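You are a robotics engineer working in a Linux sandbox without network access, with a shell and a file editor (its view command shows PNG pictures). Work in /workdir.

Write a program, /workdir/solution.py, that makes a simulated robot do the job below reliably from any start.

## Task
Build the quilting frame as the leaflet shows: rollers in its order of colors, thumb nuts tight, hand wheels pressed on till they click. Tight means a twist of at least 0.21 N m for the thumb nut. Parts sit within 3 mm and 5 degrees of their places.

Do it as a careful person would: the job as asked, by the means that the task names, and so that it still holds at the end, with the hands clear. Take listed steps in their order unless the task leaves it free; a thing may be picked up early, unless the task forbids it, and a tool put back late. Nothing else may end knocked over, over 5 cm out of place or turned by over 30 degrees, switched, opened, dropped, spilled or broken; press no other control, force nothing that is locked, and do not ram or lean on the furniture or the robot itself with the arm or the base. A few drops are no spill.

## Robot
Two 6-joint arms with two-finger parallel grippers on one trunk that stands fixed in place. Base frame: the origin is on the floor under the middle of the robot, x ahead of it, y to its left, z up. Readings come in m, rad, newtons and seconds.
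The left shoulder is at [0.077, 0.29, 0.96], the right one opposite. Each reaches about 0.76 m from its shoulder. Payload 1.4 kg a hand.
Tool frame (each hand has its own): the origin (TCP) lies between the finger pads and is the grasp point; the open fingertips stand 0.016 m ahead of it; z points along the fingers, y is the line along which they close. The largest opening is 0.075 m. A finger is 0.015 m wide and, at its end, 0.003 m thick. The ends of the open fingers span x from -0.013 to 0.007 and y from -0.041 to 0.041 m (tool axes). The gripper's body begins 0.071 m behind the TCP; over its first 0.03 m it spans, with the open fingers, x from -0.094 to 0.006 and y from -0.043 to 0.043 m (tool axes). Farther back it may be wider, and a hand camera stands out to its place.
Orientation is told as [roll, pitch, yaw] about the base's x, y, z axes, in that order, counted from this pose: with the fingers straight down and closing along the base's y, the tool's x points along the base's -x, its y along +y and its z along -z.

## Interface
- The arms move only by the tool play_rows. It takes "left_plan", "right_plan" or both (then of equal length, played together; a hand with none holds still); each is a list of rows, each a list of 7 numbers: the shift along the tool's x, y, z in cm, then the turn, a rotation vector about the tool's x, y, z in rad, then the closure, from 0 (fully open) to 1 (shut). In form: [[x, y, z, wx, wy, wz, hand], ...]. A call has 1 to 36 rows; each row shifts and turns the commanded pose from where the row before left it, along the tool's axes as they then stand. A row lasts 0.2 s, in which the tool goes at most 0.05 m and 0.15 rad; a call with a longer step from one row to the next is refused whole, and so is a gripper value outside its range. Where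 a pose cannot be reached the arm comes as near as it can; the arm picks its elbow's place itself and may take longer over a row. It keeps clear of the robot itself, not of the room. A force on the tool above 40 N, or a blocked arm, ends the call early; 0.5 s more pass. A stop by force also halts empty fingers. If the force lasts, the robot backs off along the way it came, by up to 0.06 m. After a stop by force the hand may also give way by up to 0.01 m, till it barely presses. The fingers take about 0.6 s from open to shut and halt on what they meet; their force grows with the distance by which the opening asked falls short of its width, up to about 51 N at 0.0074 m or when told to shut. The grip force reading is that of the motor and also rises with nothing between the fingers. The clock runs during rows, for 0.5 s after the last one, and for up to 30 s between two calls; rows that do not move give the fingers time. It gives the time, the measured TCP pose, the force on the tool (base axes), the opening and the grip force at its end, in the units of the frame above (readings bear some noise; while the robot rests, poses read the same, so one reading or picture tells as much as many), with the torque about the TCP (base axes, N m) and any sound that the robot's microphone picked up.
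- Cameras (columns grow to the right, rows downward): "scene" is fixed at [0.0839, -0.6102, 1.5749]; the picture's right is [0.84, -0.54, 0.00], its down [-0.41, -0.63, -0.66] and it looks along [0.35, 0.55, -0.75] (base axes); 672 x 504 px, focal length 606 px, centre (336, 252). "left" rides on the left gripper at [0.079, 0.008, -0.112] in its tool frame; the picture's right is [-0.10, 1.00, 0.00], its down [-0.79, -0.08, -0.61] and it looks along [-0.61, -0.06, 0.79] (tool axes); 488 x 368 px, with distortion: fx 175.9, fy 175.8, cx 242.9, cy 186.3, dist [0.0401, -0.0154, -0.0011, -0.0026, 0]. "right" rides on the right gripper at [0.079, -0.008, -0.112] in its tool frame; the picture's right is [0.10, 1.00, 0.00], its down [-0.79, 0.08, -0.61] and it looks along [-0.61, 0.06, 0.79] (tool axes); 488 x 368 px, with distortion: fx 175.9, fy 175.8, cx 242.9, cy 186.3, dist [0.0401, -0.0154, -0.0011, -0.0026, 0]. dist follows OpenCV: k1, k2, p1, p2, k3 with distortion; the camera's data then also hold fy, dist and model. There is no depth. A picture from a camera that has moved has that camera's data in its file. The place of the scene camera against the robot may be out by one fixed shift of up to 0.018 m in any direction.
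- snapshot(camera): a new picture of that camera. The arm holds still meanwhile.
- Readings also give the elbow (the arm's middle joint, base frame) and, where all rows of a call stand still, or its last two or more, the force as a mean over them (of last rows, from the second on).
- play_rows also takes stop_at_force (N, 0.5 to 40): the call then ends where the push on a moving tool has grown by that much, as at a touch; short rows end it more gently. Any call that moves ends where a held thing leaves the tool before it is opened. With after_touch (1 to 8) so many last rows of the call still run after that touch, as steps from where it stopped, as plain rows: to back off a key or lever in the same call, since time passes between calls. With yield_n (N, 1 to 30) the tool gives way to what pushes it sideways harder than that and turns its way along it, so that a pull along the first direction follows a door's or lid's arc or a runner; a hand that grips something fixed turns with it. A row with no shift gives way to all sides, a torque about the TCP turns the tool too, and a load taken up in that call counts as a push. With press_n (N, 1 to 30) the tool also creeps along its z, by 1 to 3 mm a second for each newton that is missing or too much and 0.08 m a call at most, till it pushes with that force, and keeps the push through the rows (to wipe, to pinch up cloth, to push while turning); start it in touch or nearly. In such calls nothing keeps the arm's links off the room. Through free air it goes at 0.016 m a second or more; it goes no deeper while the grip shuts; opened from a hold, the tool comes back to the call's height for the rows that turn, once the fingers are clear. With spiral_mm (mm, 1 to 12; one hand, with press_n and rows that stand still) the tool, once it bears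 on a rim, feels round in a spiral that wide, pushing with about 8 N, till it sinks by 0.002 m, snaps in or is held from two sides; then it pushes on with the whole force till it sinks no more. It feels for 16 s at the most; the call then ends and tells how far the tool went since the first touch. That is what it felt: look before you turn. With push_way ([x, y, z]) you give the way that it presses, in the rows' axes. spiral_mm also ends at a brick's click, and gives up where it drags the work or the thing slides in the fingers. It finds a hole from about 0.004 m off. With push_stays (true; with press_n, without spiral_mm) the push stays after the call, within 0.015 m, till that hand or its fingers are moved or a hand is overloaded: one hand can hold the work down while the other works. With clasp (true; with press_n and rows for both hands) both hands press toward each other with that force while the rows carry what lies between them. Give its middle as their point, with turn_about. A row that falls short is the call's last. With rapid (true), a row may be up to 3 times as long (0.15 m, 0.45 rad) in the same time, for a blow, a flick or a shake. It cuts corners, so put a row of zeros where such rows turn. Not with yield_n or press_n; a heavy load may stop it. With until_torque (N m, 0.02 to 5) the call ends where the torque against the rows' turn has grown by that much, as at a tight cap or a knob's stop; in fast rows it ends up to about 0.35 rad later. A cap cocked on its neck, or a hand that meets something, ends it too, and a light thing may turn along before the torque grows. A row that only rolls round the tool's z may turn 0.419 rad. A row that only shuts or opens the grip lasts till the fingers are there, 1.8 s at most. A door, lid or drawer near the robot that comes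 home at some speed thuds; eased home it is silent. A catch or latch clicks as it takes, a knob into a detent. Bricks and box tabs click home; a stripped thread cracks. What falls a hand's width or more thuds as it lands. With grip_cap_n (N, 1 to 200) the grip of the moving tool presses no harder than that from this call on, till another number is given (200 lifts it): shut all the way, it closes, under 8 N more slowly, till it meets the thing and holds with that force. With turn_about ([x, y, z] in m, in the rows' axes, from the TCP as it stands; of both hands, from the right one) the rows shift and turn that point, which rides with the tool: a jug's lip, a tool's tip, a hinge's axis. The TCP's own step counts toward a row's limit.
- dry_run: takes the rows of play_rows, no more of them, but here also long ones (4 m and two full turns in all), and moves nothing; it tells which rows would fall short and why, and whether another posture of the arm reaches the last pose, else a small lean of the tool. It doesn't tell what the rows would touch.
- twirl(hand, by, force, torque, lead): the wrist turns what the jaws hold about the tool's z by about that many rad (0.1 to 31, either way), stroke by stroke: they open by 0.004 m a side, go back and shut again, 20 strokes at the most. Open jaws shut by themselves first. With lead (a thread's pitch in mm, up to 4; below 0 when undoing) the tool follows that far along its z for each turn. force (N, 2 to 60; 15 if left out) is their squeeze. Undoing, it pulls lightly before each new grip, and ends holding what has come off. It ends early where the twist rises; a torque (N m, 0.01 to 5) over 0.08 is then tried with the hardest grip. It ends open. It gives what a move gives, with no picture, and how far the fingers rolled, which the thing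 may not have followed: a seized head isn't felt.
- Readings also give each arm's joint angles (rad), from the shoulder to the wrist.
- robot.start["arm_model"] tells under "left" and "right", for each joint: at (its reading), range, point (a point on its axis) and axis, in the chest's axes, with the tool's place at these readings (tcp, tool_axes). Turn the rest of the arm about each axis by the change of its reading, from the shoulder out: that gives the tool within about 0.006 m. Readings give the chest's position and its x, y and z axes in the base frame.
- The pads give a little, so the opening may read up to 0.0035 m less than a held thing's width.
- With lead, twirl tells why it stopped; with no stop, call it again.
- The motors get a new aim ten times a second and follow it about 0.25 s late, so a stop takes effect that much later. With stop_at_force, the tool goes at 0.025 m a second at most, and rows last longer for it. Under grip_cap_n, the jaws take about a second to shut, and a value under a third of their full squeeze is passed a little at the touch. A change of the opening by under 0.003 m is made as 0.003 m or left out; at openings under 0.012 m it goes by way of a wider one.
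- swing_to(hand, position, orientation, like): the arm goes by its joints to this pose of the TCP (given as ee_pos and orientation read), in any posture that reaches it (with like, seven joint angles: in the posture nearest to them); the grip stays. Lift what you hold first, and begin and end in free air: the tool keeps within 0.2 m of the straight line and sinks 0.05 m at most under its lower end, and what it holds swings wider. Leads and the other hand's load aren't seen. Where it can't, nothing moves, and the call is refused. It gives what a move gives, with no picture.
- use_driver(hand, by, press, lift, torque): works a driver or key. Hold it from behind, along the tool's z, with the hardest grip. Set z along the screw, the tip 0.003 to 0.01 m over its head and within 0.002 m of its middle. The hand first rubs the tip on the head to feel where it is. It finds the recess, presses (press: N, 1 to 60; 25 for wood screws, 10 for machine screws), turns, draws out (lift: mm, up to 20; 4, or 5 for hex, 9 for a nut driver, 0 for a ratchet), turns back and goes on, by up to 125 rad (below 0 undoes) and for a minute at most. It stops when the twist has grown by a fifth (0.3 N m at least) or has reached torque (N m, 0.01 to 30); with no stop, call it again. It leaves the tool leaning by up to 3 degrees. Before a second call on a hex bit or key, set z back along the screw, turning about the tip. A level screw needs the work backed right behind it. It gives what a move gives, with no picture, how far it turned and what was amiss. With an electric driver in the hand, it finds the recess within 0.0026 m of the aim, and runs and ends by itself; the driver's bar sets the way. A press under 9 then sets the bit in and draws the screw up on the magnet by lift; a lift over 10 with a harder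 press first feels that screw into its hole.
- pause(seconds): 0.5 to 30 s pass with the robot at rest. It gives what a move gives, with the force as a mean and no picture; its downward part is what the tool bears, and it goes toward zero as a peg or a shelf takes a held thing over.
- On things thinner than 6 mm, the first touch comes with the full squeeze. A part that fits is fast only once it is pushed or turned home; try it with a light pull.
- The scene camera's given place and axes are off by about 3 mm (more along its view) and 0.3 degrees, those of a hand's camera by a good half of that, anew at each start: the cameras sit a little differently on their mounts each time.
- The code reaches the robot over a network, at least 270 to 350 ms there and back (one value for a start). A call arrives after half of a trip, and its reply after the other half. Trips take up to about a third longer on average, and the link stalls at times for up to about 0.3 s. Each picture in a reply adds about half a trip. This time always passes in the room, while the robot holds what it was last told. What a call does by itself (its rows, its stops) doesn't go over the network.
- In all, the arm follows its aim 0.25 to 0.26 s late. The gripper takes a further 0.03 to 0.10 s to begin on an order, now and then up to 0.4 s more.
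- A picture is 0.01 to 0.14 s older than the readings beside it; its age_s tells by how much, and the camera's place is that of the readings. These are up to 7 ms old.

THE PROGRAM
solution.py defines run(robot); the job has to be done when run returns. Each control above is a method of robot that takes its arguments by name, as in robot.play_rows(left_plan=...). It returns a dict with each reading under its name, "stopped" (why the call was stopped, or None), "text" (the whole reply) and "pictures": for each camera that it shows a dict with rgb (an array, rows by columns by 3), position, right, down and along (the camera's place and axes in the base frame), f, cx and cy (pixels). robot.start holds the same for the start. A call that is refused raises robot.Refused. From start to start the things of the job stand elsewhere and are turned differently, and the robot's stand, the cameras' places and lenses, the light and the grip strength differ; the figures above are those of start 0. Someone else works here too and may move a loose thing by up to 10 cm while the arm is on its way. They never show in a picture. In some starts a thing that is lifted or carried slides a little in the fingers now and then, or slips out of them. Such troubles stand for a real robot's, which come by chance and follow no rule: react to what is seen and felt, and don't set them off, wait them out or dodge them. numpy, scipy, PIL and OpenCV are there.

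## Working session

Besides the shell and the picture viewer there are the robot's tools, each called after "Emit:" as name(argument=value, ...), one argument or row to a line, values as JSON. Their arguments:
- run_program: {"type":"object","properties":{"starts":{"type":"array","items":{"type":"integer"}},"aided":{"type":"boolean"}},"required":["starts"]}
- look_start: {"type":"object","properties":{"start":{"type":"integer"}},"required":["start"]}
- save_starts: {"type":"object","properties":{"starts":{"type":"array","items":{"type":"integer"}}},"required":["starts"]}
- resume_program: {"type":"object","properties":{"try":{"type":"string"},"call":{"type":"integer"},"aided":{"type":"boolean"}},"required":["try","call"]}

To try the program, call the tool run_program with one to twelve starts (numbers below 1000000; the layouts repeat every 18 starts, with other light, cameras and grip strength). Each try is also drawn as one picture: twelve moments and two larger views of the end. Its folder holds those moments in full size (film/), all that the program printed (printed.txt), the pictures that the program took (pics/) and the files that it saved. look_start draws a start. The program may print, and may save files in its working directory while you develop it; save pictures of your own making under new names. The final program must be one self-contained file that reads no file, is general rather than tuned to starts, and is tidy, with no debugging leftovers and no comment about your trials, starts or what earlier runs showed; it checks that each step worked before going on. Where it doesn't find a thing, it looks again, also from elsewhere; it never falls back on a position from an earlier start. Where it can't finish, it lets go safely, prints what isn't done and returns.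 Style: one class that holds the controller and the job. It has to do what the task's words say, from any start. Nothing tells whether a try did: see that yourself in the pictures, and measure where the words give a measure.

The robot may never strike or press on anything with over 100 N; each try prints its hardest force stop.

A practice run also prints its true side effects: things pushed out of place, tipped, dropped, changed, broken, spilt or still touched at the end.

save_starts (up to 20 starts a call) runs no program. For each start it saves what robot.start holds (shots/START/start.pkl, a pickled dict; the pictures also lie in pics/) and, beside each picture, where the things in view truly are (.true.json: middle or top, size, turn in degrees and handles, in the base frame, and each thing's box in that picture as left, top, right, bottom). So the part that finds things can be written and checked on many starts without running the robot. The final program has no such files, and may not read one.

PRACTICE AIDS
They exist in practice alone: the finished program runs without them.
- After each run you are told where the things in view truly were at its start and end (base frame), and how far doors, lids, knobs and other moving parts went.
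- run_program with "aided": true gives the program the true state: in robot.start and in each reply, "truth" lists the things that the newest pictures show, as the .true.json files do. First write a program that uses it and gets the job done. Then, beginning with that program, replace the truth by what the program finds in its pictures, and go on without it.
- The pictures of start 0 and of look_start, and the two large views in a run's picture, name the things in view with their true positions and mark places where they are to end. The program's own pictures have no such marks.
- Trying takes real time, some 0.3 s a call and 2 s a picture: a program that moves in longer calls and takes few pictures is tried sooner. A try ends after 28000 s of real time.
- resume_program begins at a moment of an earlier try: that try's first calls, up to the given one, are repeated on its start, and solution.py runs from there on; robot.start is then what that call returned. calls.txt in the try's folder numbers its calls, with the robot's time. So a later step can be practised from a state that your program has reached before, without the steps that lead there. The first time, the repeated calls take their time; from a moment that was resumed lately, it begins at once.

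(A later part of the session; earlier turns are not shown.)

```bash
cd /workdir && cat src/e_belief.py && cat dev/q72.py
```

```text
# ---------------------------------------------------------------- the builder

SLACK = spread(0.7, 0.15)
WOBBLE = np.array([0.06, 0.12, 0.06, 0.06, 0.06, 0.06]) * DEG
RESTING = np.array([1, 1, 0.02, 0.02, 0.02, 1])


class Trouble(Exception):
    """A step did not work out."""


class NoWay(Trouble):
    """There is no free path to a pose."""


class Builder:
    def __init__(self, robot):
        self.robot = robot
        self.reply = robot.start
        self.rng = np.random.default_rng(0)
        self.cov = np.zeros((0, 0))
        self.nodes, self.things = [], []
        self.table = self.base = self.home = None
        self.stages, self.heard, self.halt = [], "", ""
        picture = robot.start["pictures"]["scene"]
        self.scene = self.add_node(camera_pose(picture), None, spread(11, 0.3), usual=usual_color(picture))
        self.arms = {name: self.add_arm(name) for name in ARMS}
        self.untaught = self.remember()

    # ------------------------------------------------------------ what is believed to be where

    def add_node(self, T, parent, sigma, **more):
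        """A pose that the filter estimates, given in the frame of its parent."""
        n = len(self.cov)
        self.cov = np.pad(self.cov, (0, 6))
        self.cov[n:, n:] = np.diag(sigma ** 2)
        self.nodes.append(Bag(T=T, parent=parent, at=slice(n, n + 6), arm=None))
        vars(self.nodes[-1]).update(more)
        return self.nodes[-1]

    def add_arm(self, name):
        """The chain from an arm's foot to its camera; the joints' node holds their offsets in place of a pose."""
        arm = Bag(name=name, foot=shift(*self.reply["chest position"]) @ SHOULDER[name], play=np.zeros(6), held=None)
        reading, picture = self.reading(arm), self.reply["pictures"][name]
        arm.angles = arm.seen_at = posture(arm.foot, reading)
        arm.command, arm.bias, arm.trips, arm.opening, arm.closure = reading, np.zeros(6), 0, STROKE, 0.0
        arm.way_out, arm.grasp, arm.flops = None, None, []
        arm.mount = inv(reading) @ camera_pose(picture)
        arm.root = self.add_node(arm.foot, None, spread((9, 5, 5), 0.8))
        arm.joints = self.add_node(np.zeros(6), arm.root, np.array([0.7, 1, 0.7, 2.6, 1.5, 1.2]) * DEG, arm=arm)
        arm.tool = self.add_node(np.eye(4), arm.joints, SLACK)
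        arm.lens = self.add_node(arm.mount, arm.tool, spread((1.6, 1.3, 2), 0.2), usual=usual_color(picture))
        return arm

    def add_thing(self, kind, T, sigma):
        self.things.append(self.add_node(T, None, sigma, kind=kind, lost=True, seat=None, hunch=None, haunts=[], sought=False))
        return self.things[-1]

    def all_of(self, *kinds):
        return [thing for thing in self.things if thing.kind in kinds]

    def present(self):
        """The things whose places are known."""
        return [thing for thing in self.things if not (thing.lost or thing.parent is self.base and self.base.lost)]

    def reading(self, arm):
        R = Rotation.from_euler("xyz", self.reply[arm.name + "_orientation"]).as_matrix()
        return frame(R, self.reply[arm.name + "_ee_pos"]) @ DOWN

    def bend(self, arm, angles):
        """What the joints truly stand at, less what they read."""
        return arm.joints.T + arm.play + droop(arm.foot, angles)

    def chain(self, node):
        """A node's pose in the world, and the twist that each entry of the filter's state gives it."""
        if node is None:
            return np.eye(4), np.zeros((6, len(self.cov)))
        above, effect = self.chain(node.parent)
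        if node.arm:
            *joints, T = links(above, node.arm.angles + self.bend(node.arm, node.arm.angles))
            axes = np.array([F[:3, k] for F, k in zip(joints, JOINT_AXES)])
            effect[:, node.at] = np.c_[np.cross([F[:3, 3] for F in joints], axes), axes].T
        else:
            T, R = above @ node.T, above[:3, :3]
            effect[:, node.at] = np.block([[R, np.cross(T[:3, 3], R.T).T], [0 * R, R]])
        return T, effect

    def pose(self, node):
        if node is None:
            return np.eye(4)
        if node.arm:
            return links(self.pose(node.parent), node.arm.angles + self.bend(node.arm, node.arm.angles))[-1]
        return self.pose(node.parent) @ node.T

    def loosen(self, node, sigma):
        """Adds doubt to a pose, along its parent's axes."""
        self.cov[node.at, node.at] += np.diag(sigma ** 2)

    def attach(self, node, parent, sigma, T=None):
        """Hands a thing to a new parent, where it is or at the world pose T, and forgets how well that was known."""
        node.T = inv(self.pose(parent)) @ (self.pose(node) if T is None else T)
        node.parent = parent
        self.cov[node.at] = self.cov[:, node.at] = 0
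        self.loosen(node, sigma)

    def correct(self, before, change):
        for node, T in zip(self.nodes, before):
            node.T = T + change[node.at] if node.arm else nudge(T, change[node.at])

    def remember(self):
        return [node.T for node in self.nodes], self.cov.copy()

    def restore(self, poses, cov):
        self.correct(poses, np.zeros(len(cov)))
        self.cov = cov

    def forget_slack(self, view):
        """An arm's local error fades as it moves away from where the last picture measured it, and its gears shift."""
        arm = view.arm
        if arm is None:
            return
        kept = np.exp(-norm(arm.angles - arm.seen_at) / 0.5)
        arm.tool.T = nudge(np.eye(4), kept * gap(arm.tool.T, np.eye(4)))
        self.cov[arm.tool.at] *= kept
        self.cov[:, arm.tool.at] *= kept
        self.loosen(arm.tool, SLACK * np.sqrt(1.3 - kept ** 2))
        _, effect = self.chain(arm.tool)
        shifts = np.linalg.solve(effect[:, arm.tool.at], effect[:, arm.joints.at]) * WOBBLE * (kept < 0.999)
        self.cov[arm.tool.at, arm.tool.at] += shifts @ shifts.T
        arm.seen_at = arm.angles

    def screens(self, camera):
        """The shelf and the robot, which only hide things from a camera."""
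        bodies = [(self.table.T, self.table.fence[:1])] if self.table else []
        for arm in self.arms.values():
            T = self.pose(arm.tool)
            bodies += [(T, PALM)] + [(T @ shift(0, side * arm.opening / 2, 0), FINGERS[side]) for side in FINGERS]
            if camera is not arm.lens:
                joints = links(arm.root.T, arm.angles + arm.joints.T)
                bodies += [(T, LENS)] + [(joints[i], solids) for i, solids in LIMBS.items()]
        return bodies

    def bodies_in(self, view, things):
        """All that a picture may show, these things first."""
        view.T = self.pose(view.camera)
        others = [thing for thing in self.things if not thing.lost and not any(thing is t for t in things)]
        bodies = [(self.pose(thing), SHAPES[thing.kind]) for thing in things + others]
        return bodies + self.screens(view.camera) + [(self.table.T, self.table.backdrop)]

    def edges_in(self, view, things):
        return visible_edges(view, self.bodies_in(view, things), len(things))

    def painted(self, view, thing):
        """The share of the pixels where a thing should be that show its paint, not that behind it; a half if few tell."""
        bodies = self.bodies_in(view, [thing])
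        corners = project(view, apply(bodies[0][0], SKINS[thing.kind]))
        low, high = np.clip([corners.min(0) - 10, corners.max(0) + 10], 0, view.size - 1).astype(int)
        columns, rows = np.mgrid[low[0]:high[0] + 1, low[1]:high[1] + 1].reshape(2, -1)
        ways, tones = rays(view, np.c_[columns, rows]), view.tone[rows, columns]
        (_, body, paint, _), (_, _, behind, _) = (cast(view.T[:3, 3], ways, bodies[first:]) for first in (0, 1))
        own, other = ((tones - view.paints[paints]) * (0.5, 1, 1) for paints in (paint, behind))
        tint = np.median(np.vstack([other[(body != 0) & np.isfinite(other[:, 0])], np.zeros(3)]), 0)
        telling = (body == 0) & (norm(own - other) > 0.2)
        return (np.sum(norm(own - tint)[telling] < norm(other - tint)[telling]) + 10) / (telling.sum() + 20)

    def linearize(self, view, things, edges):
        """Places the edges; returns the twist against the camera that the state gives each thing."""
        view.T, moved = self.chain(view.camera)
        poses, effects = zip(*map(self.chain, things))
        place_edges(view, edges, np.array(poses))
        return np.vstack([effect - moved for effect in effects])

    def fit(self, view, things, least):
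        """Lays the things' outlines on the picture and, if they match well enough, takes the result in."""
        before, change = [node.T for node in self.nodes], np.zeros(len(self.cov))
        edges = self.edges_in(view, things)
        for thing in things:
            thing.shown = thing.match = thing.ends = 0
        for scale in (1, 0.3, 0, 0, 0):
            if edges.weight.sum() < 4:
                self.correct(before, 0 * change)
                return False
            effect = self.linearize(view, things, edges)
            lever = np.zeros((len(edges.owner), len(things), 6))
            lever[np.arange(len(lever)), edges.owner] = edges.lever
            lever = lever.reshape(len(lever), -1)
            link = self.cov @ effect.T
            prior = effect @ link
            if scale:
                sizes, modes = np.linalg.eig(prior @ (lever.T * edges.weight) @ lever / edges.weight.sum())
                order = [i for i in np.argsort(-sizes.real)[:7] if sizes[i].real * scale ** 2 > 0.25]
                if not order or sizes[order[0]].real * scale ** 2 < 0.8:
                    continue
                pull = (lever.T * edges.weight) @ lever @ modes[:, order].real
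                moves = scale * link @ pull / np.sqrt(np.sum(pull * (prior @ pull), 0))
                change = change + moves @ search(view, edges, lever @ effect @ moves, self.rng)
                self.correct(before, change)
                edges = self.edges_in(view, things)
                continue
            offset, trust = locate(view, edges, 2)
            aim, rest = offset + lever @ effect @ change, offset
            for width in (1, 0.5, 0.4):
                weight = edges.weight * trust / (1 + (rest / width) ** 2) ** 2 / 0.6 ** 2
                info = (lever.T * weight) @ lever
                gain = link @ np.linalg.inv(np.eye(len(info)) + info @ prior)
                change = gain @ (lever.T * weight) @ aim
                rest = aim - lever @ effect @ change
            self.correct(before, change)
        good = edges.weight * np.minimum(2 * trust, 1) / (1 + (rest / 0.8) ** 4)
        for i, thing in enumerate(things):
            thing.shown = edges.weight[edges.owner == i].sum()
            thing.match = good[edges.owner == i].sum() / max(thing.shown, 1e-9)
            ends = (edges.owner == i) & (np.abs(edges.local[:, 0]) > 0.107)
            thing.ends = np.sum(good[ends] - 0.5 * edges.weight[ends])
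        getattr(view, 'edges', []).append((edges, rest))  # DEV
        if good.sum() < least * edges.weight.sum():
            self.correct(before, 0 * change)
            return False
        self.cov = self.cov - gain @ info @ link.T
        self.cov = (self.cov + self.cov.T) / 2
        return True

    def doubt(self, thing):
        """How far off, roughly, the ends of a thing may be against its parent."""
        return np.sqrt(np.diag(self.cov)[thing.at] @ np.repeat([1, SIZES[thing.kind] ** 2], 3))

    def absorb(self, view, least):
        """Fits the well-known things together, which settles the camera, and then each doubtful one."""
        view.edges = []  # DEV
        things = sorted(self.present(), key=lambda thing: -SIZES[thing.kind])
        sure = [thing for thing in things if self.doubt(thing) < 3 * MM]
        for thing in sure:
            self.loosen(thing, spread(0.06, 0.02) * RESTING)
        doubtful = [thing for thing in things if not any(thing is t for t in sure)]
        if sure:
            self.fit(view, sure, least)
        for thing in doubtful:
            self.fit(view, [thing], 0.45)
        view.T = self.pose(view.camera)

exec(open('/workdir/dev/off.py').read())
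def stands(self, xs, ys, yaws, gapmin=0.012, over=0):
    now = self.pose(self.base)
    rim = skin(SHAPES["base"][:1], 0.012)
    rim = rim[np.any(np.abs(rim[:, :2]) > (0.11, 0.122), 1)] + (0, 0, 0.01)
    bodies = [(shift(0, 0, 0.01) @ T, solids) for T, solids in self.obstacles(self.frame_parts())]
    least = min(gapmin, clearance(apply(now, rim), bodies).min() - MM)
    middle = apply(inv(self.table.T), self.home[:3, 3])
    for x, y, yaw in itertools.product(xs, ys, yaws):
        T = self.table.T @ shift(*(middle + (x, y, 0))) @ turn(Z, yaw * DEG)
        points = apply(between(now, T, 7), rim)
        inside = apply(inv(self.table.T), points[-1])[:, 0].min() > self.table.near - over
        if inside and clearance(points.reshape(-1, 3), bodies).min() > least:
            yield T
for run in sys.argv[1:]:
  for ck,fs in (('k2',slice(0,3)),('k4',slice(2,3))):
    b=load(f'runs/{run}/ck_{ck}.pkl'); F=b.stages[1][fs]; now=b.base.T
    for over in (0,0.04):
        res=[]; tk=b.takings(F,b.frame_parts())
        hopes=sorted([(b.ease(F,T,tk),i,T) for i,T in enumerate(stands(b,np.arange(-0.12,0.01,0.015),(0.04,0.02,0,-0.02,-0.04,-0.07),(0,-9,-18,-24,-30,-36,-42),over=over))],reverse=True)
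        for h,i,T in hopes[:25]:
            b.base.T=T; res.append((round(b.ease(F,T,b.takings(F),b.obstacles()),2),round(h,2),T[:2,3].round(3).tolist(),round(heading(T)/DEG))); b.base.T=now
        _print(run,ck,'over',over,len(hopes),sorted(res,reverse=True)[:4],flush=True)
```

```bash
cd /workdir && grep -n "base" src/b_shapes.py | head -20; sed -n 60,125p src/b_shapes.py; cat dev/dry.py; cat dev/dall.sh; cat dev/layouts.txt
```

```text
108:        "base": [box(both(0.1124), both(0.1248), (0.005, BOARD_TOP), "pine"),
155:MARKS.update({color: SHAPES[color][2:] for color in COLORS}, base=SHAPES["base"][:2],
161:LIES.update(base=[np.eye(4)], leaflet=[np.eye(4)])

def lathe(profile, paint, T=np.eye(4), rims=(0, -1)):
    """A round solid about the z axis of T, from its (height, radius) pairs."""
    def ring(z, r, count):
        a = np.arange(count) * 2 * np.pi / count
        place, way = np.c_[r * np.cos(a), r * np.sin(a), z + 0 * a], np.c_[-np.sin(a), np.cos(a), 0 * a]
        return np.c_[apply(T, place), way @ T[:3, :3].T, np.full(count, 2 * np.pi * r / count)]

    solid = hull(np.vstack([ring(z, r * 1.004, 24)[:, :3] for z, r in profile]), paint)
    solid.lines = np.vstack([solid.lines] + [ring(*profile[i], 48) for i in rims])
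    solid.lathe = T, np.vstack([line(np.r_[a, 0], np.r_[b, 0]) for a, b in zip(profile, profile[1:])])
    return solid


def rod(low, high, radius, paint, T=np.eye(4)):
    return lathe([(low, radius), (high, radius)], paint, T)


def spot(radius, x, z, paint="hole"):
    """The mouth of a bore, as a painted disc."""
    solid = lathe([(z - 0.1 * MM, radius), (z + 0.03 * MM, radius)], paint, shift(x, 0, 0), rims=(1,))
    solid.lathe = None
    return solid


def both(half, middle=0):
    return middle - half, middle + half


def skin(solids, step):
    """Points all over the surface of the solids, about a step apart."""
    points = []
    for a, b, c in np.concatenate([solid.faces for solid in solids]):
        n = int(np.ceil(2 * norm(np.array([b - a, c - a, c - b])).max() / step))
        u, v = np.triu_indices(n + 1)
        points.append(a + u[:, None] / n * (b - a) + (n - v[:, None]) / n * (c - a))
    points = np.vstack(points)
    corners = np.vstack([solid.corners for solid in solids if len(solid.corners) < 20] + [np.zeros((0, 3))])
    return np.vstack([corners, points[np.unique(np.rint(points / step), axis=0, return_index=True)[1]]])


def make_shapes():
    """The solids of each kind of thing. Long things lie along x; a roller's origin is on its axis."""
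    stud = [(BOARD_TOP, 0.0029), (STUD_TOP - 0.0025, 0.0029), (STUD_TOP - 0.0006, 0.0022), (STUD_TOP + 0.0004, 0.0006)]
    teeth = np.r_[-0.108, np.ravel([both(0.0066, x) for x in NOTCHES]), 0.108].reshape(-1, 2)
    sill = CHEEK_HEIGHT - NOTCH_DEPTH
    axle = turn(Y, 90 * DEG)
    shapes = {
        "base": [box(both(0.1124), both(0.1248), (0.005, BOARD_TOP), "pine"),
                 box((-0.1067, -0.0907), both(0.08), (BOARD_TOP, BOARD_TOP + 0.2 * MM), "tape")]
        + [lathe(stud, "steel", shift(x, y, 0), rims=()) for x in both(STUD_X) for y in both(STUD_Y)],
        "cheek": [box(both(0.108), both(0.01), (0, sill), "beech")]
        + [box(x, both(0.01), (sill, CHEEK_HEIGHT), "beech") for x in teeth]
        + [spot(0.0038, x, CHEEK_HEIGHT) for x in both(STUD_X)],
        "rail": [box(both(0.108), both(0.01), (0, RAIL_HEIGHT), "walnut")]
        + [spot(0.0038, x, RAIL_HEIGHT) for x in both(STUD_X)],
        "washer": [rod(0, WASHER_HEIGHT, 0.011, "zinc"), spot(0.0035, 0, WASHER_HEIGHT, "unknown")],
        "nut": [rod(0, HUB, 0.008, "black"), rod(HUB, NUT_HEIGHT, 0.0133, "black"),
                spot(0.0031, 0, NUT_HEIGHT), spot(0.0031, 0, 0)],
        "wheel": [rod(0, HUB, 0.011, "red"), lathe([(HUB, 0.0158), (0.0155, 0.0158), (WHEEL_HEIGHT, 0.0146)], "red"),
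                  spot(0.0063, 0, 0, "unknown")],
        "cradle": [box(both(0.115), both(0.075), (0, PLATE_TOP), "pine")]
        + [box(both(0.005, x), both(0.075), (PLATE_TOP, 0.014), "pine") for x in both(0.1)]
        + [box(both(0.005, x), both(0.003, y), (0.014, 0.023), "pine")
           for x in both(0.1) for middle in SLOTS for y in both(0.01, middle)],
        "strip": [box(both(0.105), both(0.022), (0, PLATE_TOP), "pine"),
exec(open('/workdir/dev/off.py').read())
# the whole job on an ideal robot without pictures: checks the planning only
class Ideal:
    Refused=RuntimeError
    def __init__(s,b): s.b=b; s.n=0; s.rec=[]; s.truth=None; s.t=0; s.cmd={n:a.command.copy() for n,a in b.arms.items()}; s.open={n:a.opening for n,a in b.arms.items()}; s.worst=[]
    def play_rows(s,**kw):
        b=s.b; s.n+=1; r={'stopped':None}; rows=0
        for n,a in b.arms.items():
            for i,row in enumerate(kw.get(n+'_plan',[])):
                rows=max(rows,i+1)
                T=s.cmd[n]@frame(Rotation.from_rotvec(row[3:6]).as_matrix(),np.array(row[:3])/100); q=posture(a.foot,T)
                if (q>JOINT_HIGH+.02).any() or (q<JOINT_LOW-.02).any(): r[n+' hand out of reach']='x'; b.out.append('OOR%s'%q.round(2)); break
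                s.cmd[n]=T; w=STROKE*(1-row[6])
                s.open[n]=w if row[6]<1 or not (a.way_out is not None and b.gripping(a) or a.held) else a.grasp.width-.001
            T=s.cmd[n]@inv(DOWN); r[n+'_ee_pos']=T[:3,3]; r[n+'_orientation']=Rotation.from_matrix(T[:3,:3]).as_euler('xyz'); r[n+'_opening']=s.open[n]
            r[n+'_ft_force']=r[n+'_wrist_torque']=np.zeros(3); r[n+'_gripper_force']=0
        s.t+=.2*rows+.9; r['t']=s.t
        if b.pressing: r['heard']='snap'
        return r
class Dry(Dev):
    pressing=False; backing=None
    def gripping(s,a): return a is not s.backing
    def say(s,*a): pass
    def checkpoint(s,n): pass
    def compare(s,t): pass
    def snap(s,arm=None): s.robot.t+=.6; return Bag(arm=arm)
    def study(s,view,least=0):
        for t in s.things: t.match,t.shown=1,50
        return view
    def look_at_held(s,arm,slide=1,far=False): return s.study(s.snap(arm))
    def back_roller(s,arm,x):
        s.backing=arm; p=super().back_roller(arm,x); s.out.append('back-' if p is None else 'back+'); return p
    def press_wheel(s,*a):
        s.pressing=True
        try: super().press_wheel(*a)
        finally: s.pressing=False; s.backing=None
    def painted(s,*a): return 1
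    def look_closely(s,t): return []
    def strain(s,*a): return np.zeros(6)
    def stroke(s,nut,plan,drag):
        s.swing(nut,plan,plan.begin,plan.end); s.k=getattr(s,'k',0)+1; nut.left=0
        if s.k%2==0: s.out.append('%s%.0f/%.0f'%(plan.arm.name[0],(plan.begin-plan.end)/DEG,np.arccos(-plan.grasp.pose[2,2])/DEG))
        s.swing(nut,plan,plan.end,plan.begin); return 0,True
    def take(s,thing,plan):
        s.out.append('%s:%s%.2f/%.0f%s'%(thing.kind[:2],plan.arm.name[0],plan.merit,np.arccos(-(s.pose(thing)@plan.start@plan.grasp.pose)[2,2])/DEG,'' if plan.grasp.width<.032 else 'w%.0f'%(plan.grasp.width*1e3))); Builder.take(s,thing,plan)
    def drag(s,t): return Builder.drag(s,t)
    def pull(s,t,p): s.out.append('P%s%.0f/%.0f'%(p.arm.name[0],p.stroke*1e3,np.arccos(-p.tool[2,2])/DEG)); s.backing=p.arm; Builder.pull(s,t,p); s.backing=None
    def set_down(s,arm,T,R): s.out.append('S(%.2f,%.2f)'%tuple(T[:2,3])); Builder.set_down(s,arm,T,R)
    def slide_frame(s,T):
        Builder.slide_frame(s,T); P=inv(s.table.T)@s.pose(s.base); s.out.append('\n   SL(%.2f,%.2f,%.0f m%.2f)%s'%(*P[:2,3],heading(P)/DEG,s.options[0][0],'' if norm(gap(T,s.pose(s.base))[:3])<.016 else 'NOT'))
def print(*a,**k):
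    if 'file' not in k: B.out.append('['+' '.join(map(str,a))+']')
    if sum('Mishap' in o for o in B.out)>2 and 'Mishap' in a[0]: raise RuntimeError('enough')
def dry(ck):
    global B
    B=b=load(ck); b.__class__=Dry; b.out=[]; b.halt=''; b.robot=Ideal(b)
    for n,a in b.arms.items(): a.command=b.robot.cmd[n]=links(a.foot,a.angles)[-1]
    return b
if __name__=='__main__':
    for ck in sys.argv[1:]:
        t0=time.time(); b=dry(ck); b.build(); _print(ck,'calls',b.robot.n,'t %.0f cpu %.0f\n  '%(b.robot.t,time.time()-t0),*b.out,flush=True)
#!/bin/bash
# dall.sh ck... : dry runs on two cores
export OMP_NUM_THREADS=1 OPENBLAS_NUM_THREADS=1; cd /workdir
printf '%s\n' "$@" | xargs -P2 -I{} sh -c 'python3 dev/dry.py runs/{}/ck_survey.pkl > v/dry_{}.txt 2>&1'
for r in "$@"; do cut -c1-420 v/dry_$r.txt; done
028_start54 028_start55 028_start56 028_start57 028_start58 028_start59 028_start60 027_start43 028_start62 027_start45 028_start64 x83 028_start66 024_start13 024_start14 027_start51 027_start52 027_start53
```

```bash
cd /workdir && cat src/g_finding.py | sed -n 1,75p; cat dev/off.py
```

```text
    # ------------------------------------------------------------ finding things

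    def prepare(self, view):
        """Notes for each pixel the height of the nearest known body, and which paint it shows."""
        with self.as_in(view):
            view.T = self.pose(view.camera)
            known = [(self.pose(t), SHAPES[t.kind]) for t in self.present()]
            bodies = known + self.screens(view.camera)
        grid = np.stack(np.meshgrid(*(np.arange(1.5, n, 4) for n in view.size)), -1)
        ways = rays(view, grid.reshape(-1, 2))
        depth, body, _, _ = cast(view.T[:3, 3], ways, bodies)
        height = np.where(body >= len(known), 9, np.where(body < 0, 0, view.T[2, 3] + depth * ways[:, 2]))
        height = height.reshape(grid.shape[:2]).astype(np.float32)
        view.cover = cv2.dilate(cv2.resize(height, view.size.tolist(), interpolation=cv2.INTER_NEAREST), np.ones((3, 3)))
        if view.shares is None:
            view.shares = paint_shares(view)

    def find_table(self, views):
        """The table's frame lies on its top, square to its near and far edges, and over the robot's middle."""
        xs, ys = np.arange(-0.1, 1, 0.004), np.arange(-1, 1, 0.004)
        for view in views:
            self.prepare(view)
        share, seen = plan_view(views, PAINT["table"], [shift(0, 0, TABLE)], xs, ys)
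        slope = np.stack(np.gradient(cv2.GaussianBlur(share, (0, 0), 1)), -1)
        rows, columns = np.nonzero(cv2.erode(np.uint8(seen > 0), np.ones((7, 7))) & (norm(slope) > 0.05))
        edges, depths, top = [], np.arange(0.15, 1, 0.002), np.argwhere(share > 0.5)[::4].T
        for angle in np.arange(-75, 75, 0.25) * DEG:
            way = turn(Z, angle)[:2, X]
            rising = np.histogram(way @ (xs[rows], ys[columns]), depths, weights=slope[rows, columns] @ way)[0]
            rising = np.convolve(rising, (1, 2, 3, 3, 3, 2, 1), "same")
            foremost = rising - 0.15 * np.histogram(way @ (xs[top[0]], ys[top[1]]), depths)[0].cumsum()
            edges.append((foremost.max() - rising.min(), angle, depths[foremost.argmax()] + MM))
        votes, angle, near = max(edges)
        self.say("TABLE", round(votes), angle / DEG, near)  # DEV
        if votes < 30:
            raise Trouble("the table is not in view")
        beyond = box((near + 0.32, 1), (-0.4, 0.3), (0, 0.3), "unknown")
        self.table = Bag(T=turn(Z, angle) @ shift(0, 0, TABLE), near=near,
                         backdrop=[box((near, near + 0.5), both(1), (-0.03, 0), "table")],
                         fence=[box((-0.4, near), (0.44, 1), (-0.5, 0.32), "robot"), beyond])

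    def view_of(self, point, yaw=None, distance=0.3):
        """A picture of a place from above, by the free hand that gets there best; without a yaw, from any side."""
        yaw = self.rng.uniform(-1, 1) if yaw is None else yaw
        offers = []
        for arm in self.arms.values():
            swing = np.arctan2(*(point - arm.foot[:3, 3])[1::-1])
            options = list(itertools.product(np.arange(-60, 61, 15) * DEG, np.arange(0, 50, 10) * DEG))
            poses = np.array([pointing(point, swing + a, tilt) @ shift(0.28 * distance - 0.079, 0, 0.112 - 0.96 * distance)
                              for a, tilt in options])
            angles = posture(arm.root.T, poses)
            free = room(arm.root.T, angles, STROKE, self.obstacles(), self.load(arm), extra=0.02)
            merit = np.minimum(np.minimum(comfort(arm, angles - arm.joints.T), free), 1) - 0.2 * (arm.held is not None)
            offers += [(m - 0.3 * tilt - 0.2 * abs(a - yaw) - 0.3 * norm(point - arm.foot[:3, 3]), arm, T)
                       for m, (a, tilt), T in zip(merit, options, poses) if m > 0.5]
        for _, arm, T in sorted(offers, key=lambda offer: -offer[0])[:12:3]:
            self.park(self.other(arm))
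            with suppress(NoWay):
                self.travel(arm, T, None if arm.held else STROKE)
                return self.snap(arm)
        return self.snap()

    def sweep(self, depth, yaws):
        """Close pictures of the places where lost things seemed to show, and then pictures all along the table."""
        views = [self.view_of(thing.hunch, distance=0.22) for thing in self.things if thing.lost and thing.hunch is not None]
        views += [self.view_of(apply(self.table.T, (self.table.near + depth, y, 0)), yaw * DEG)
                  for y, yaw in zip(np.linspace(-0.38, 0.42, len(yaws)), yaws)]
        return views + [self.snap()]

    def propose(self, kind, rest, views, count, area):
        """The likeliest poses of a thing that rests this way, by where its paints show in the plan view."""
        cell = 0.002 if SIZES[kind] < 0.05 else 0.003
        xs, ys = np.arange(self.table.near - 0.04, self.table.near + 0.5, cell), np.arange(-0.56, 0.66, cell)
        marks = []
import os,sys,glob
os.chdir('/workdir/v')
src=''.join(open(f).read() for f in sorted(glob.glob(os.environ.get('SRC','/workdir/src')+'/[a-y]_*.py')))+open('/workdir/dev/harness.py').read()
exec(compile(src,'all','exec'))
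os.chdir('/workdir')
def load(ck):
    n,st=pickle.load(open(ck,'rb'));b=Dev.__new__(Dev);vars(b).update(st);b.robot=Bag(n=n,truth=None);upgrade(b,os.path.dirname(ck));return b
```

```bash
cd /workdir && ls runs/037_start146 | head -40; head -c 1500 runs/037_start146/calls.txt; echo; ls runs/037_start146/pics | head -5; ls runs/037_start146/pics | wc -l; cat dev/rp.py; cat dev/harness.py | head -70; df -h /workdir | tail -1
```

```text
calls.txt
ck_k1.pkl
ck_k10.pkl
ck_k11.pkl
ck_k12.pkl
ck_k13.pkl
ck_k14.pkl
ck_k15.pkl
ck_k16.pkl
ck_k17.pkl
ck_k18.pkl
ck_k2.pkl
ck_k3.pkl
ck_k4.pkl
ck_k5.pkl
ck_k6.pkl
ck_k7.pkl
ck_k8.pkl
ck_k9.pkl
ck_lost31.pkl
ck_lost485.pkl
ck_survey.pkl
film
film.png
log.txt
o0004.jpg
o0006.jpg
o0008.jpg
o0011.jpg
o0013.jpg
o0015.jpg
o0016.jpg
o0019.jpg
o0022.jpg
o0027.jpg
o0033.jpg
o0035.jpg
o0037.jpg
o0039.jpg
o0041.jpg
1 0.2 s snapshot
2 4.3 s play_rows
3 9.3 s play_rows
4 9.6 s snapshot
5 13.0 s play_rows
6 13.5 s snapshot
7 17.3 s play_rows
8 17.7 s snapshot
9 23.1 s play_rows
10 28.2 s play_rows
11 28.6 s snapshot
12 32.4 s play_rows
13 32.8 s snapshot
14 36.2 s play_rows
15 36.5 s snapshot
16 37.0 s snapshot
17 71.8 s play_rows
18 77.6 s play_rows
19 78.0 s snapshot
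20 80.2 s play_rows
21 82.4 s play_rows
22 82.8 s snapshot
23 86.3 s play_rows
24 89.3 s play_rows
25 91.0 s play_rows
26 93.4 s play_rows
27 93.7 s snapshot
28 96.8 s play_rows
29 98.1 s play_rows
30 99.7 s play_rows
31 101.9 s play_rows
32 105.4 s play_rows
33 105.7 s snapshot
34 109.5 s play_rows
35 109.8 s snapshot
36 114.6 s play_rows
37 115.0 s snapshot
38 128.9 s play_rows
39 129.2 s snapshot
40 133.5 s play_rows
41 133.8 s snapshot
42 134.3 s snapshot
43 139.5 s play_rows
44 139.8 s snapshot
45 142.1 s play_rows
46 144.3 s play_rows
47 144.7 s snapshot
48 148.2 s play_rows
49 151.5 s play_rows
50 153.1 s play_rows
51 155.6 s play_rows
52 155.9 s snapshot
53 163.0 s play_rows
54 163.4 s snapshot
55 164.0 s snapshot
56 167.4 s play_rows
57 169.0 s play_rows
58 169.4 s snapshot
59 171.1 s play_rows
60 172.5 s play_rows
61 174.4 s play_rows
62 176.3 s play_rows
63 178.0 s play_rows
64 179.6 s play_rows
65 181.7 s play_rows
66 182.0 s snapshot
67 184.8 s play_rows
68 188.1 s play_rows
69 191.4 s play_rows
70 194.6 s play_rows
71 196.9 s play_rows
72 198.7 s play_rows
73 199.1 s snapshot
74 201.2 s play_rows
75 203.6 s pla
000_left.json
000_left.png
000_right.json
000_right.png
000_scene.json
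732
exec(open('/workdir/dev/off.py').read())
def pictures(run):
    rec=pickle.load(open(f'/workdir/runs/{run}/rec.pkl','rb'))
    files=[f for f in sorted(glob.glob(f'/workdir/runs/{run}/pics/*.png'),key=lambda f:int(os.path.basename(f).split('_')[0])) if not os.path.basename(f).startswith('000_')]
    snaps=[r for r in rec if r[1]=='snapshot']; assert len(snaps)<=len(files),(len(snaps),len(files))
    files=files[len(files)-len(snaps):]
    return rec,{r[0]:f for r,f in zip(snaps,files)}
def picture(f):
    p=json.load(open(f[:-4]+'.json')); p['rgb']=cv2.imread(f)[...,::-1]; return p
class Done(Exception): pass
class Replay:
    """Gives the recorded replies; an extra snapshot that the record lacks raises Skip."""
    def __init__(s,run,n,last=10**9): s.all,s.pics=pictures(run); s.by={r[0]:r for r in s.all}; s.n=n; s.truth=None; s.rec=[]; s.last=last; s.Refused=Done
    def next(s,name):
        s.n+=1
        if s.n>s.last or s.n not in s.by: raise Done()
        n,nm,kw,r=s.by[s.n]; assert nm==name,(s.n,nm,name)
        if r.get('truth'): s.truth=r['truth']
        return kw,dict(r)
    def snapshot(s,camera):
        kw,r=s.next('snapshot'); assert kw['camera']==camera; r['pictures']={camera:picture(s.pics[s.n])}; return r
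    def play_rows(s,**k): return s.next('play_rows')[1]
def views_of(b, run, first, last):
    """The recorded pictures between two calls, as views of the loaded builder."""
    b.robot = Replay(run, 0); b.save_views = False; views = []
    for n in sorted(b.robot.pics):
        if first <= n <= last:
            b.robot.n = n - 1; cam = b.robot.by[n][2]['camera']
            k = max([m for m in b.robot.by if m < n and b.robot.by[m][1] == 'play_rows'], default=None)
            if k:
                lo = max([m for m in b.robot.pics if m < n], default=0)
                for m in range(lo + 1, n):
                    if b.robot.by[m][1] == 'play_rows': Builder.note(b, dict(b.robot.by[m][3]))
            views.append(b.snap(b.arms.get(cam)))
    return views

# ================= dev harness
import pickle, time, json, os, sys
np.set_printoptions(precision=3, suppress=True, linewidth=200, legacy="1.25")
U = np.array([1e3]*3+[180/np.pi]*3)
LOG = open('log.txt', 'w')
def log(*a): print(*a, file=LOG, flush=True)
KIND = {'frame base':'base','side cheek':'cheek','cap rail':'rail','washer':'washer','hand wheel':'wheel','thumb nut':'nut'}
def true_pose(t):
    k = KIND.get(t['name'], t['name'].split()[0]); c = t['centre']
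    T = shift(c[0], c[1], t['foot_top_z'][0]) @ turn(Z, (t['yaw']+90)*DEG)
    if k in COLORS: T = shift(*c) @ turn(Z, (t['yaw']+90)*DEG) @ shift(.0065, 0, 0)
    return k, T
class Proxy:
    def __init__(s, r, n=0): s.r = r; s.n = n; s.start = r.start; s.Refused = r.Refused; s.truth = r.start.get('truth'); s.rec = []
    def __getattr__(s, name):
        f = getattr(s.r, name)
        def call(**kw):
            s.n += 1; r = f(**kw)
            if r.get('truth'): s.truth = r['truth']
            s.rec.append((s.n, name, kw, {k: v for k, v in r.items() if k != 'pictures'}))
            extra = {k: v for k, v in r.items() if 'sound' in k or 'heard' in k}
            if r.get('stopped') or extra: log('   !!', s.n, name, r.get('stopped'), extra)
            return r
        return call
class Dev(Builder):
    save_views = True
    def __getstate__(s): return {k: v for k, v in vars(s).items() if k not in ('robot', 'fetch', 'loose')}
    def say(s, *a): log(f'[{s.robot.n} t={s.reply.get("t",0):.0f} w={time.time()-T0:.0f}]', *a)
    def checkpoint(s, name):
        s.say('CHECKPOINT', name); st = s.__getstate__(); st.pop('views', 0); st['reply'] = {k: v for k, v in s.reply.items() if k != 'pictures'}
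        pickle.dump((s.robot.n, st), open(f'ck_{name}.pkl', 'wb'))
    def note(s, r):
        super().note(r)
        if s.robot.rec: s.robot.rec[-1][3]['plant'] = {n: (posture(a.foot, a.command), a.angles, levers(a.foot, a.angles, s.reading(a)[:3,3], np.array(r[n+'_ft_force']), np.array(r[n+'_wrist_torque']))) for n, a in s.arms.items()}
    def find_again(s, t):
        s.checkpoint('lost%d' % s.robot.n); super().find_again(t); s.say('FIND', t.kind, 'lost' if t.lost else (t.T[:3,3], t.T[2,:3]), ['%.2f/%.2f' % (o.match, o.merit) for o in s.offers[:4]]); s.compare(t)
    def close_up(s, f): s.say('CLOSEUP'); super().close_up(f); s.say('CLOSED'); s.compare(s.base)
    def slide_frame(s, T):
        s.say('SLIDE', (T[:2,3], round(heading(T)/DEG)), sorted([round(m, 2) for m, _ in getattr(s, 'options', [])])[-1:]); super().slide_frame(T); s.compare(s.base)
    def set_down(s, arm, T, R): s.say('SETDOWN', T[:3,3], T[2,:3], R[2,:3]); super().set_down(arm, T, R)
    def drag(s, t):
        s.say('DRAG', t.kind, s.pose(t)[:3,3]); s.checkpoint('drag%d' % s.robot.n); s.compare(t); r = super().drag(t); s.say('DRAGGED', r, s.pose(t)[:3,3]); s.compare(t); return r
    def pull(s, t, p):
        s.say('PULL', s.pose(t)[:3,3], p.arm.name, 'stroke', p.stroke, 'tilt %.0f' % (np.arccos(-p.tool[2,2])/DEG)); super().pull(t, p); s.say('PULLED', s.pose(t)[:3,3], '%.2f' % t.match)
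    def plan_strokes(s, seat, bodies=None):
        p = super().plan_strokes(seat, bodies)
        if sys._getframe(1).f_code.co_name != 'run_down': return p
        s.say('STROKES', p.arm.name, 'span %.0f tilt %.0f' % ((p.begin-p.end)/DEG, np.arccos(-p.grasp.pose[2,2])/DEG)); return p
    def stroke(s, nut, plan, drag):
        s.compare(s.base); return super().stroke(nut, plan, drag)
    def feel_in(s, arm, way):
        super().feel_in(arm, way); s.say('FEEL', (inv(s.pose(s.base)) @ s.pose(arm.held))[:3,3]*1e3, [v for k, v in s.reply.items() if 'first touch' in k])
    def install(s, f):
        super().install(f); s.checkpoint('k%d' % sum(g.done for st in s.stages for g in st))
    def survey(s):
        super().survey(); s.say('lost', [t.kind for t in s.things if t.lost]); s.checkpoint('survey')
    def put(s, f):
        s.say('PUT', f.kind, f.seat[:3,3]); super().put(f); s.say('SEATED', f.kind, 'out %.1f match %.2f shown %.0f paint %.2f' % (s.seated[0]*1e3, *s.seated[1:])); s.compare(f.thing)
    def snap(s, arm=None):
        v = super().snap(arm); v.n = s.robot.n; v.truth = s.robot.truth; return v
    def absorb(s, view, *a):
        A = s.pose(view.camera); held = [(a.held, a.held.T) for a in s.arms.values() if a.held]
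        super().absorb(view, *a)
        s.say('look', view.n, view.arm.name if view.arm else 'scene', 'jump', gap(view.T, A)*U, ' '.join('%s%.0f/%.0f' % (t.kind[:2], t.match*10, t.shown) for t in s.things if not t.lost and t.shown > 3),
              *['held moved %s' % (gap(t.T, T)*U) for t, T in held])
        if s.save_views:
            k = 2; im = cv2.resize(view.rgb[..., ::-1].astype(np.uint8), None, fx=k, fy=k, interpolation=cv2.INTER_CUBIC)
            for e, r in view.edges:
                for p, x in zip((e.pixels+.5)*k-.5, np.abs(r)):
/dev/vda        252G   15G   68G  18% /
```

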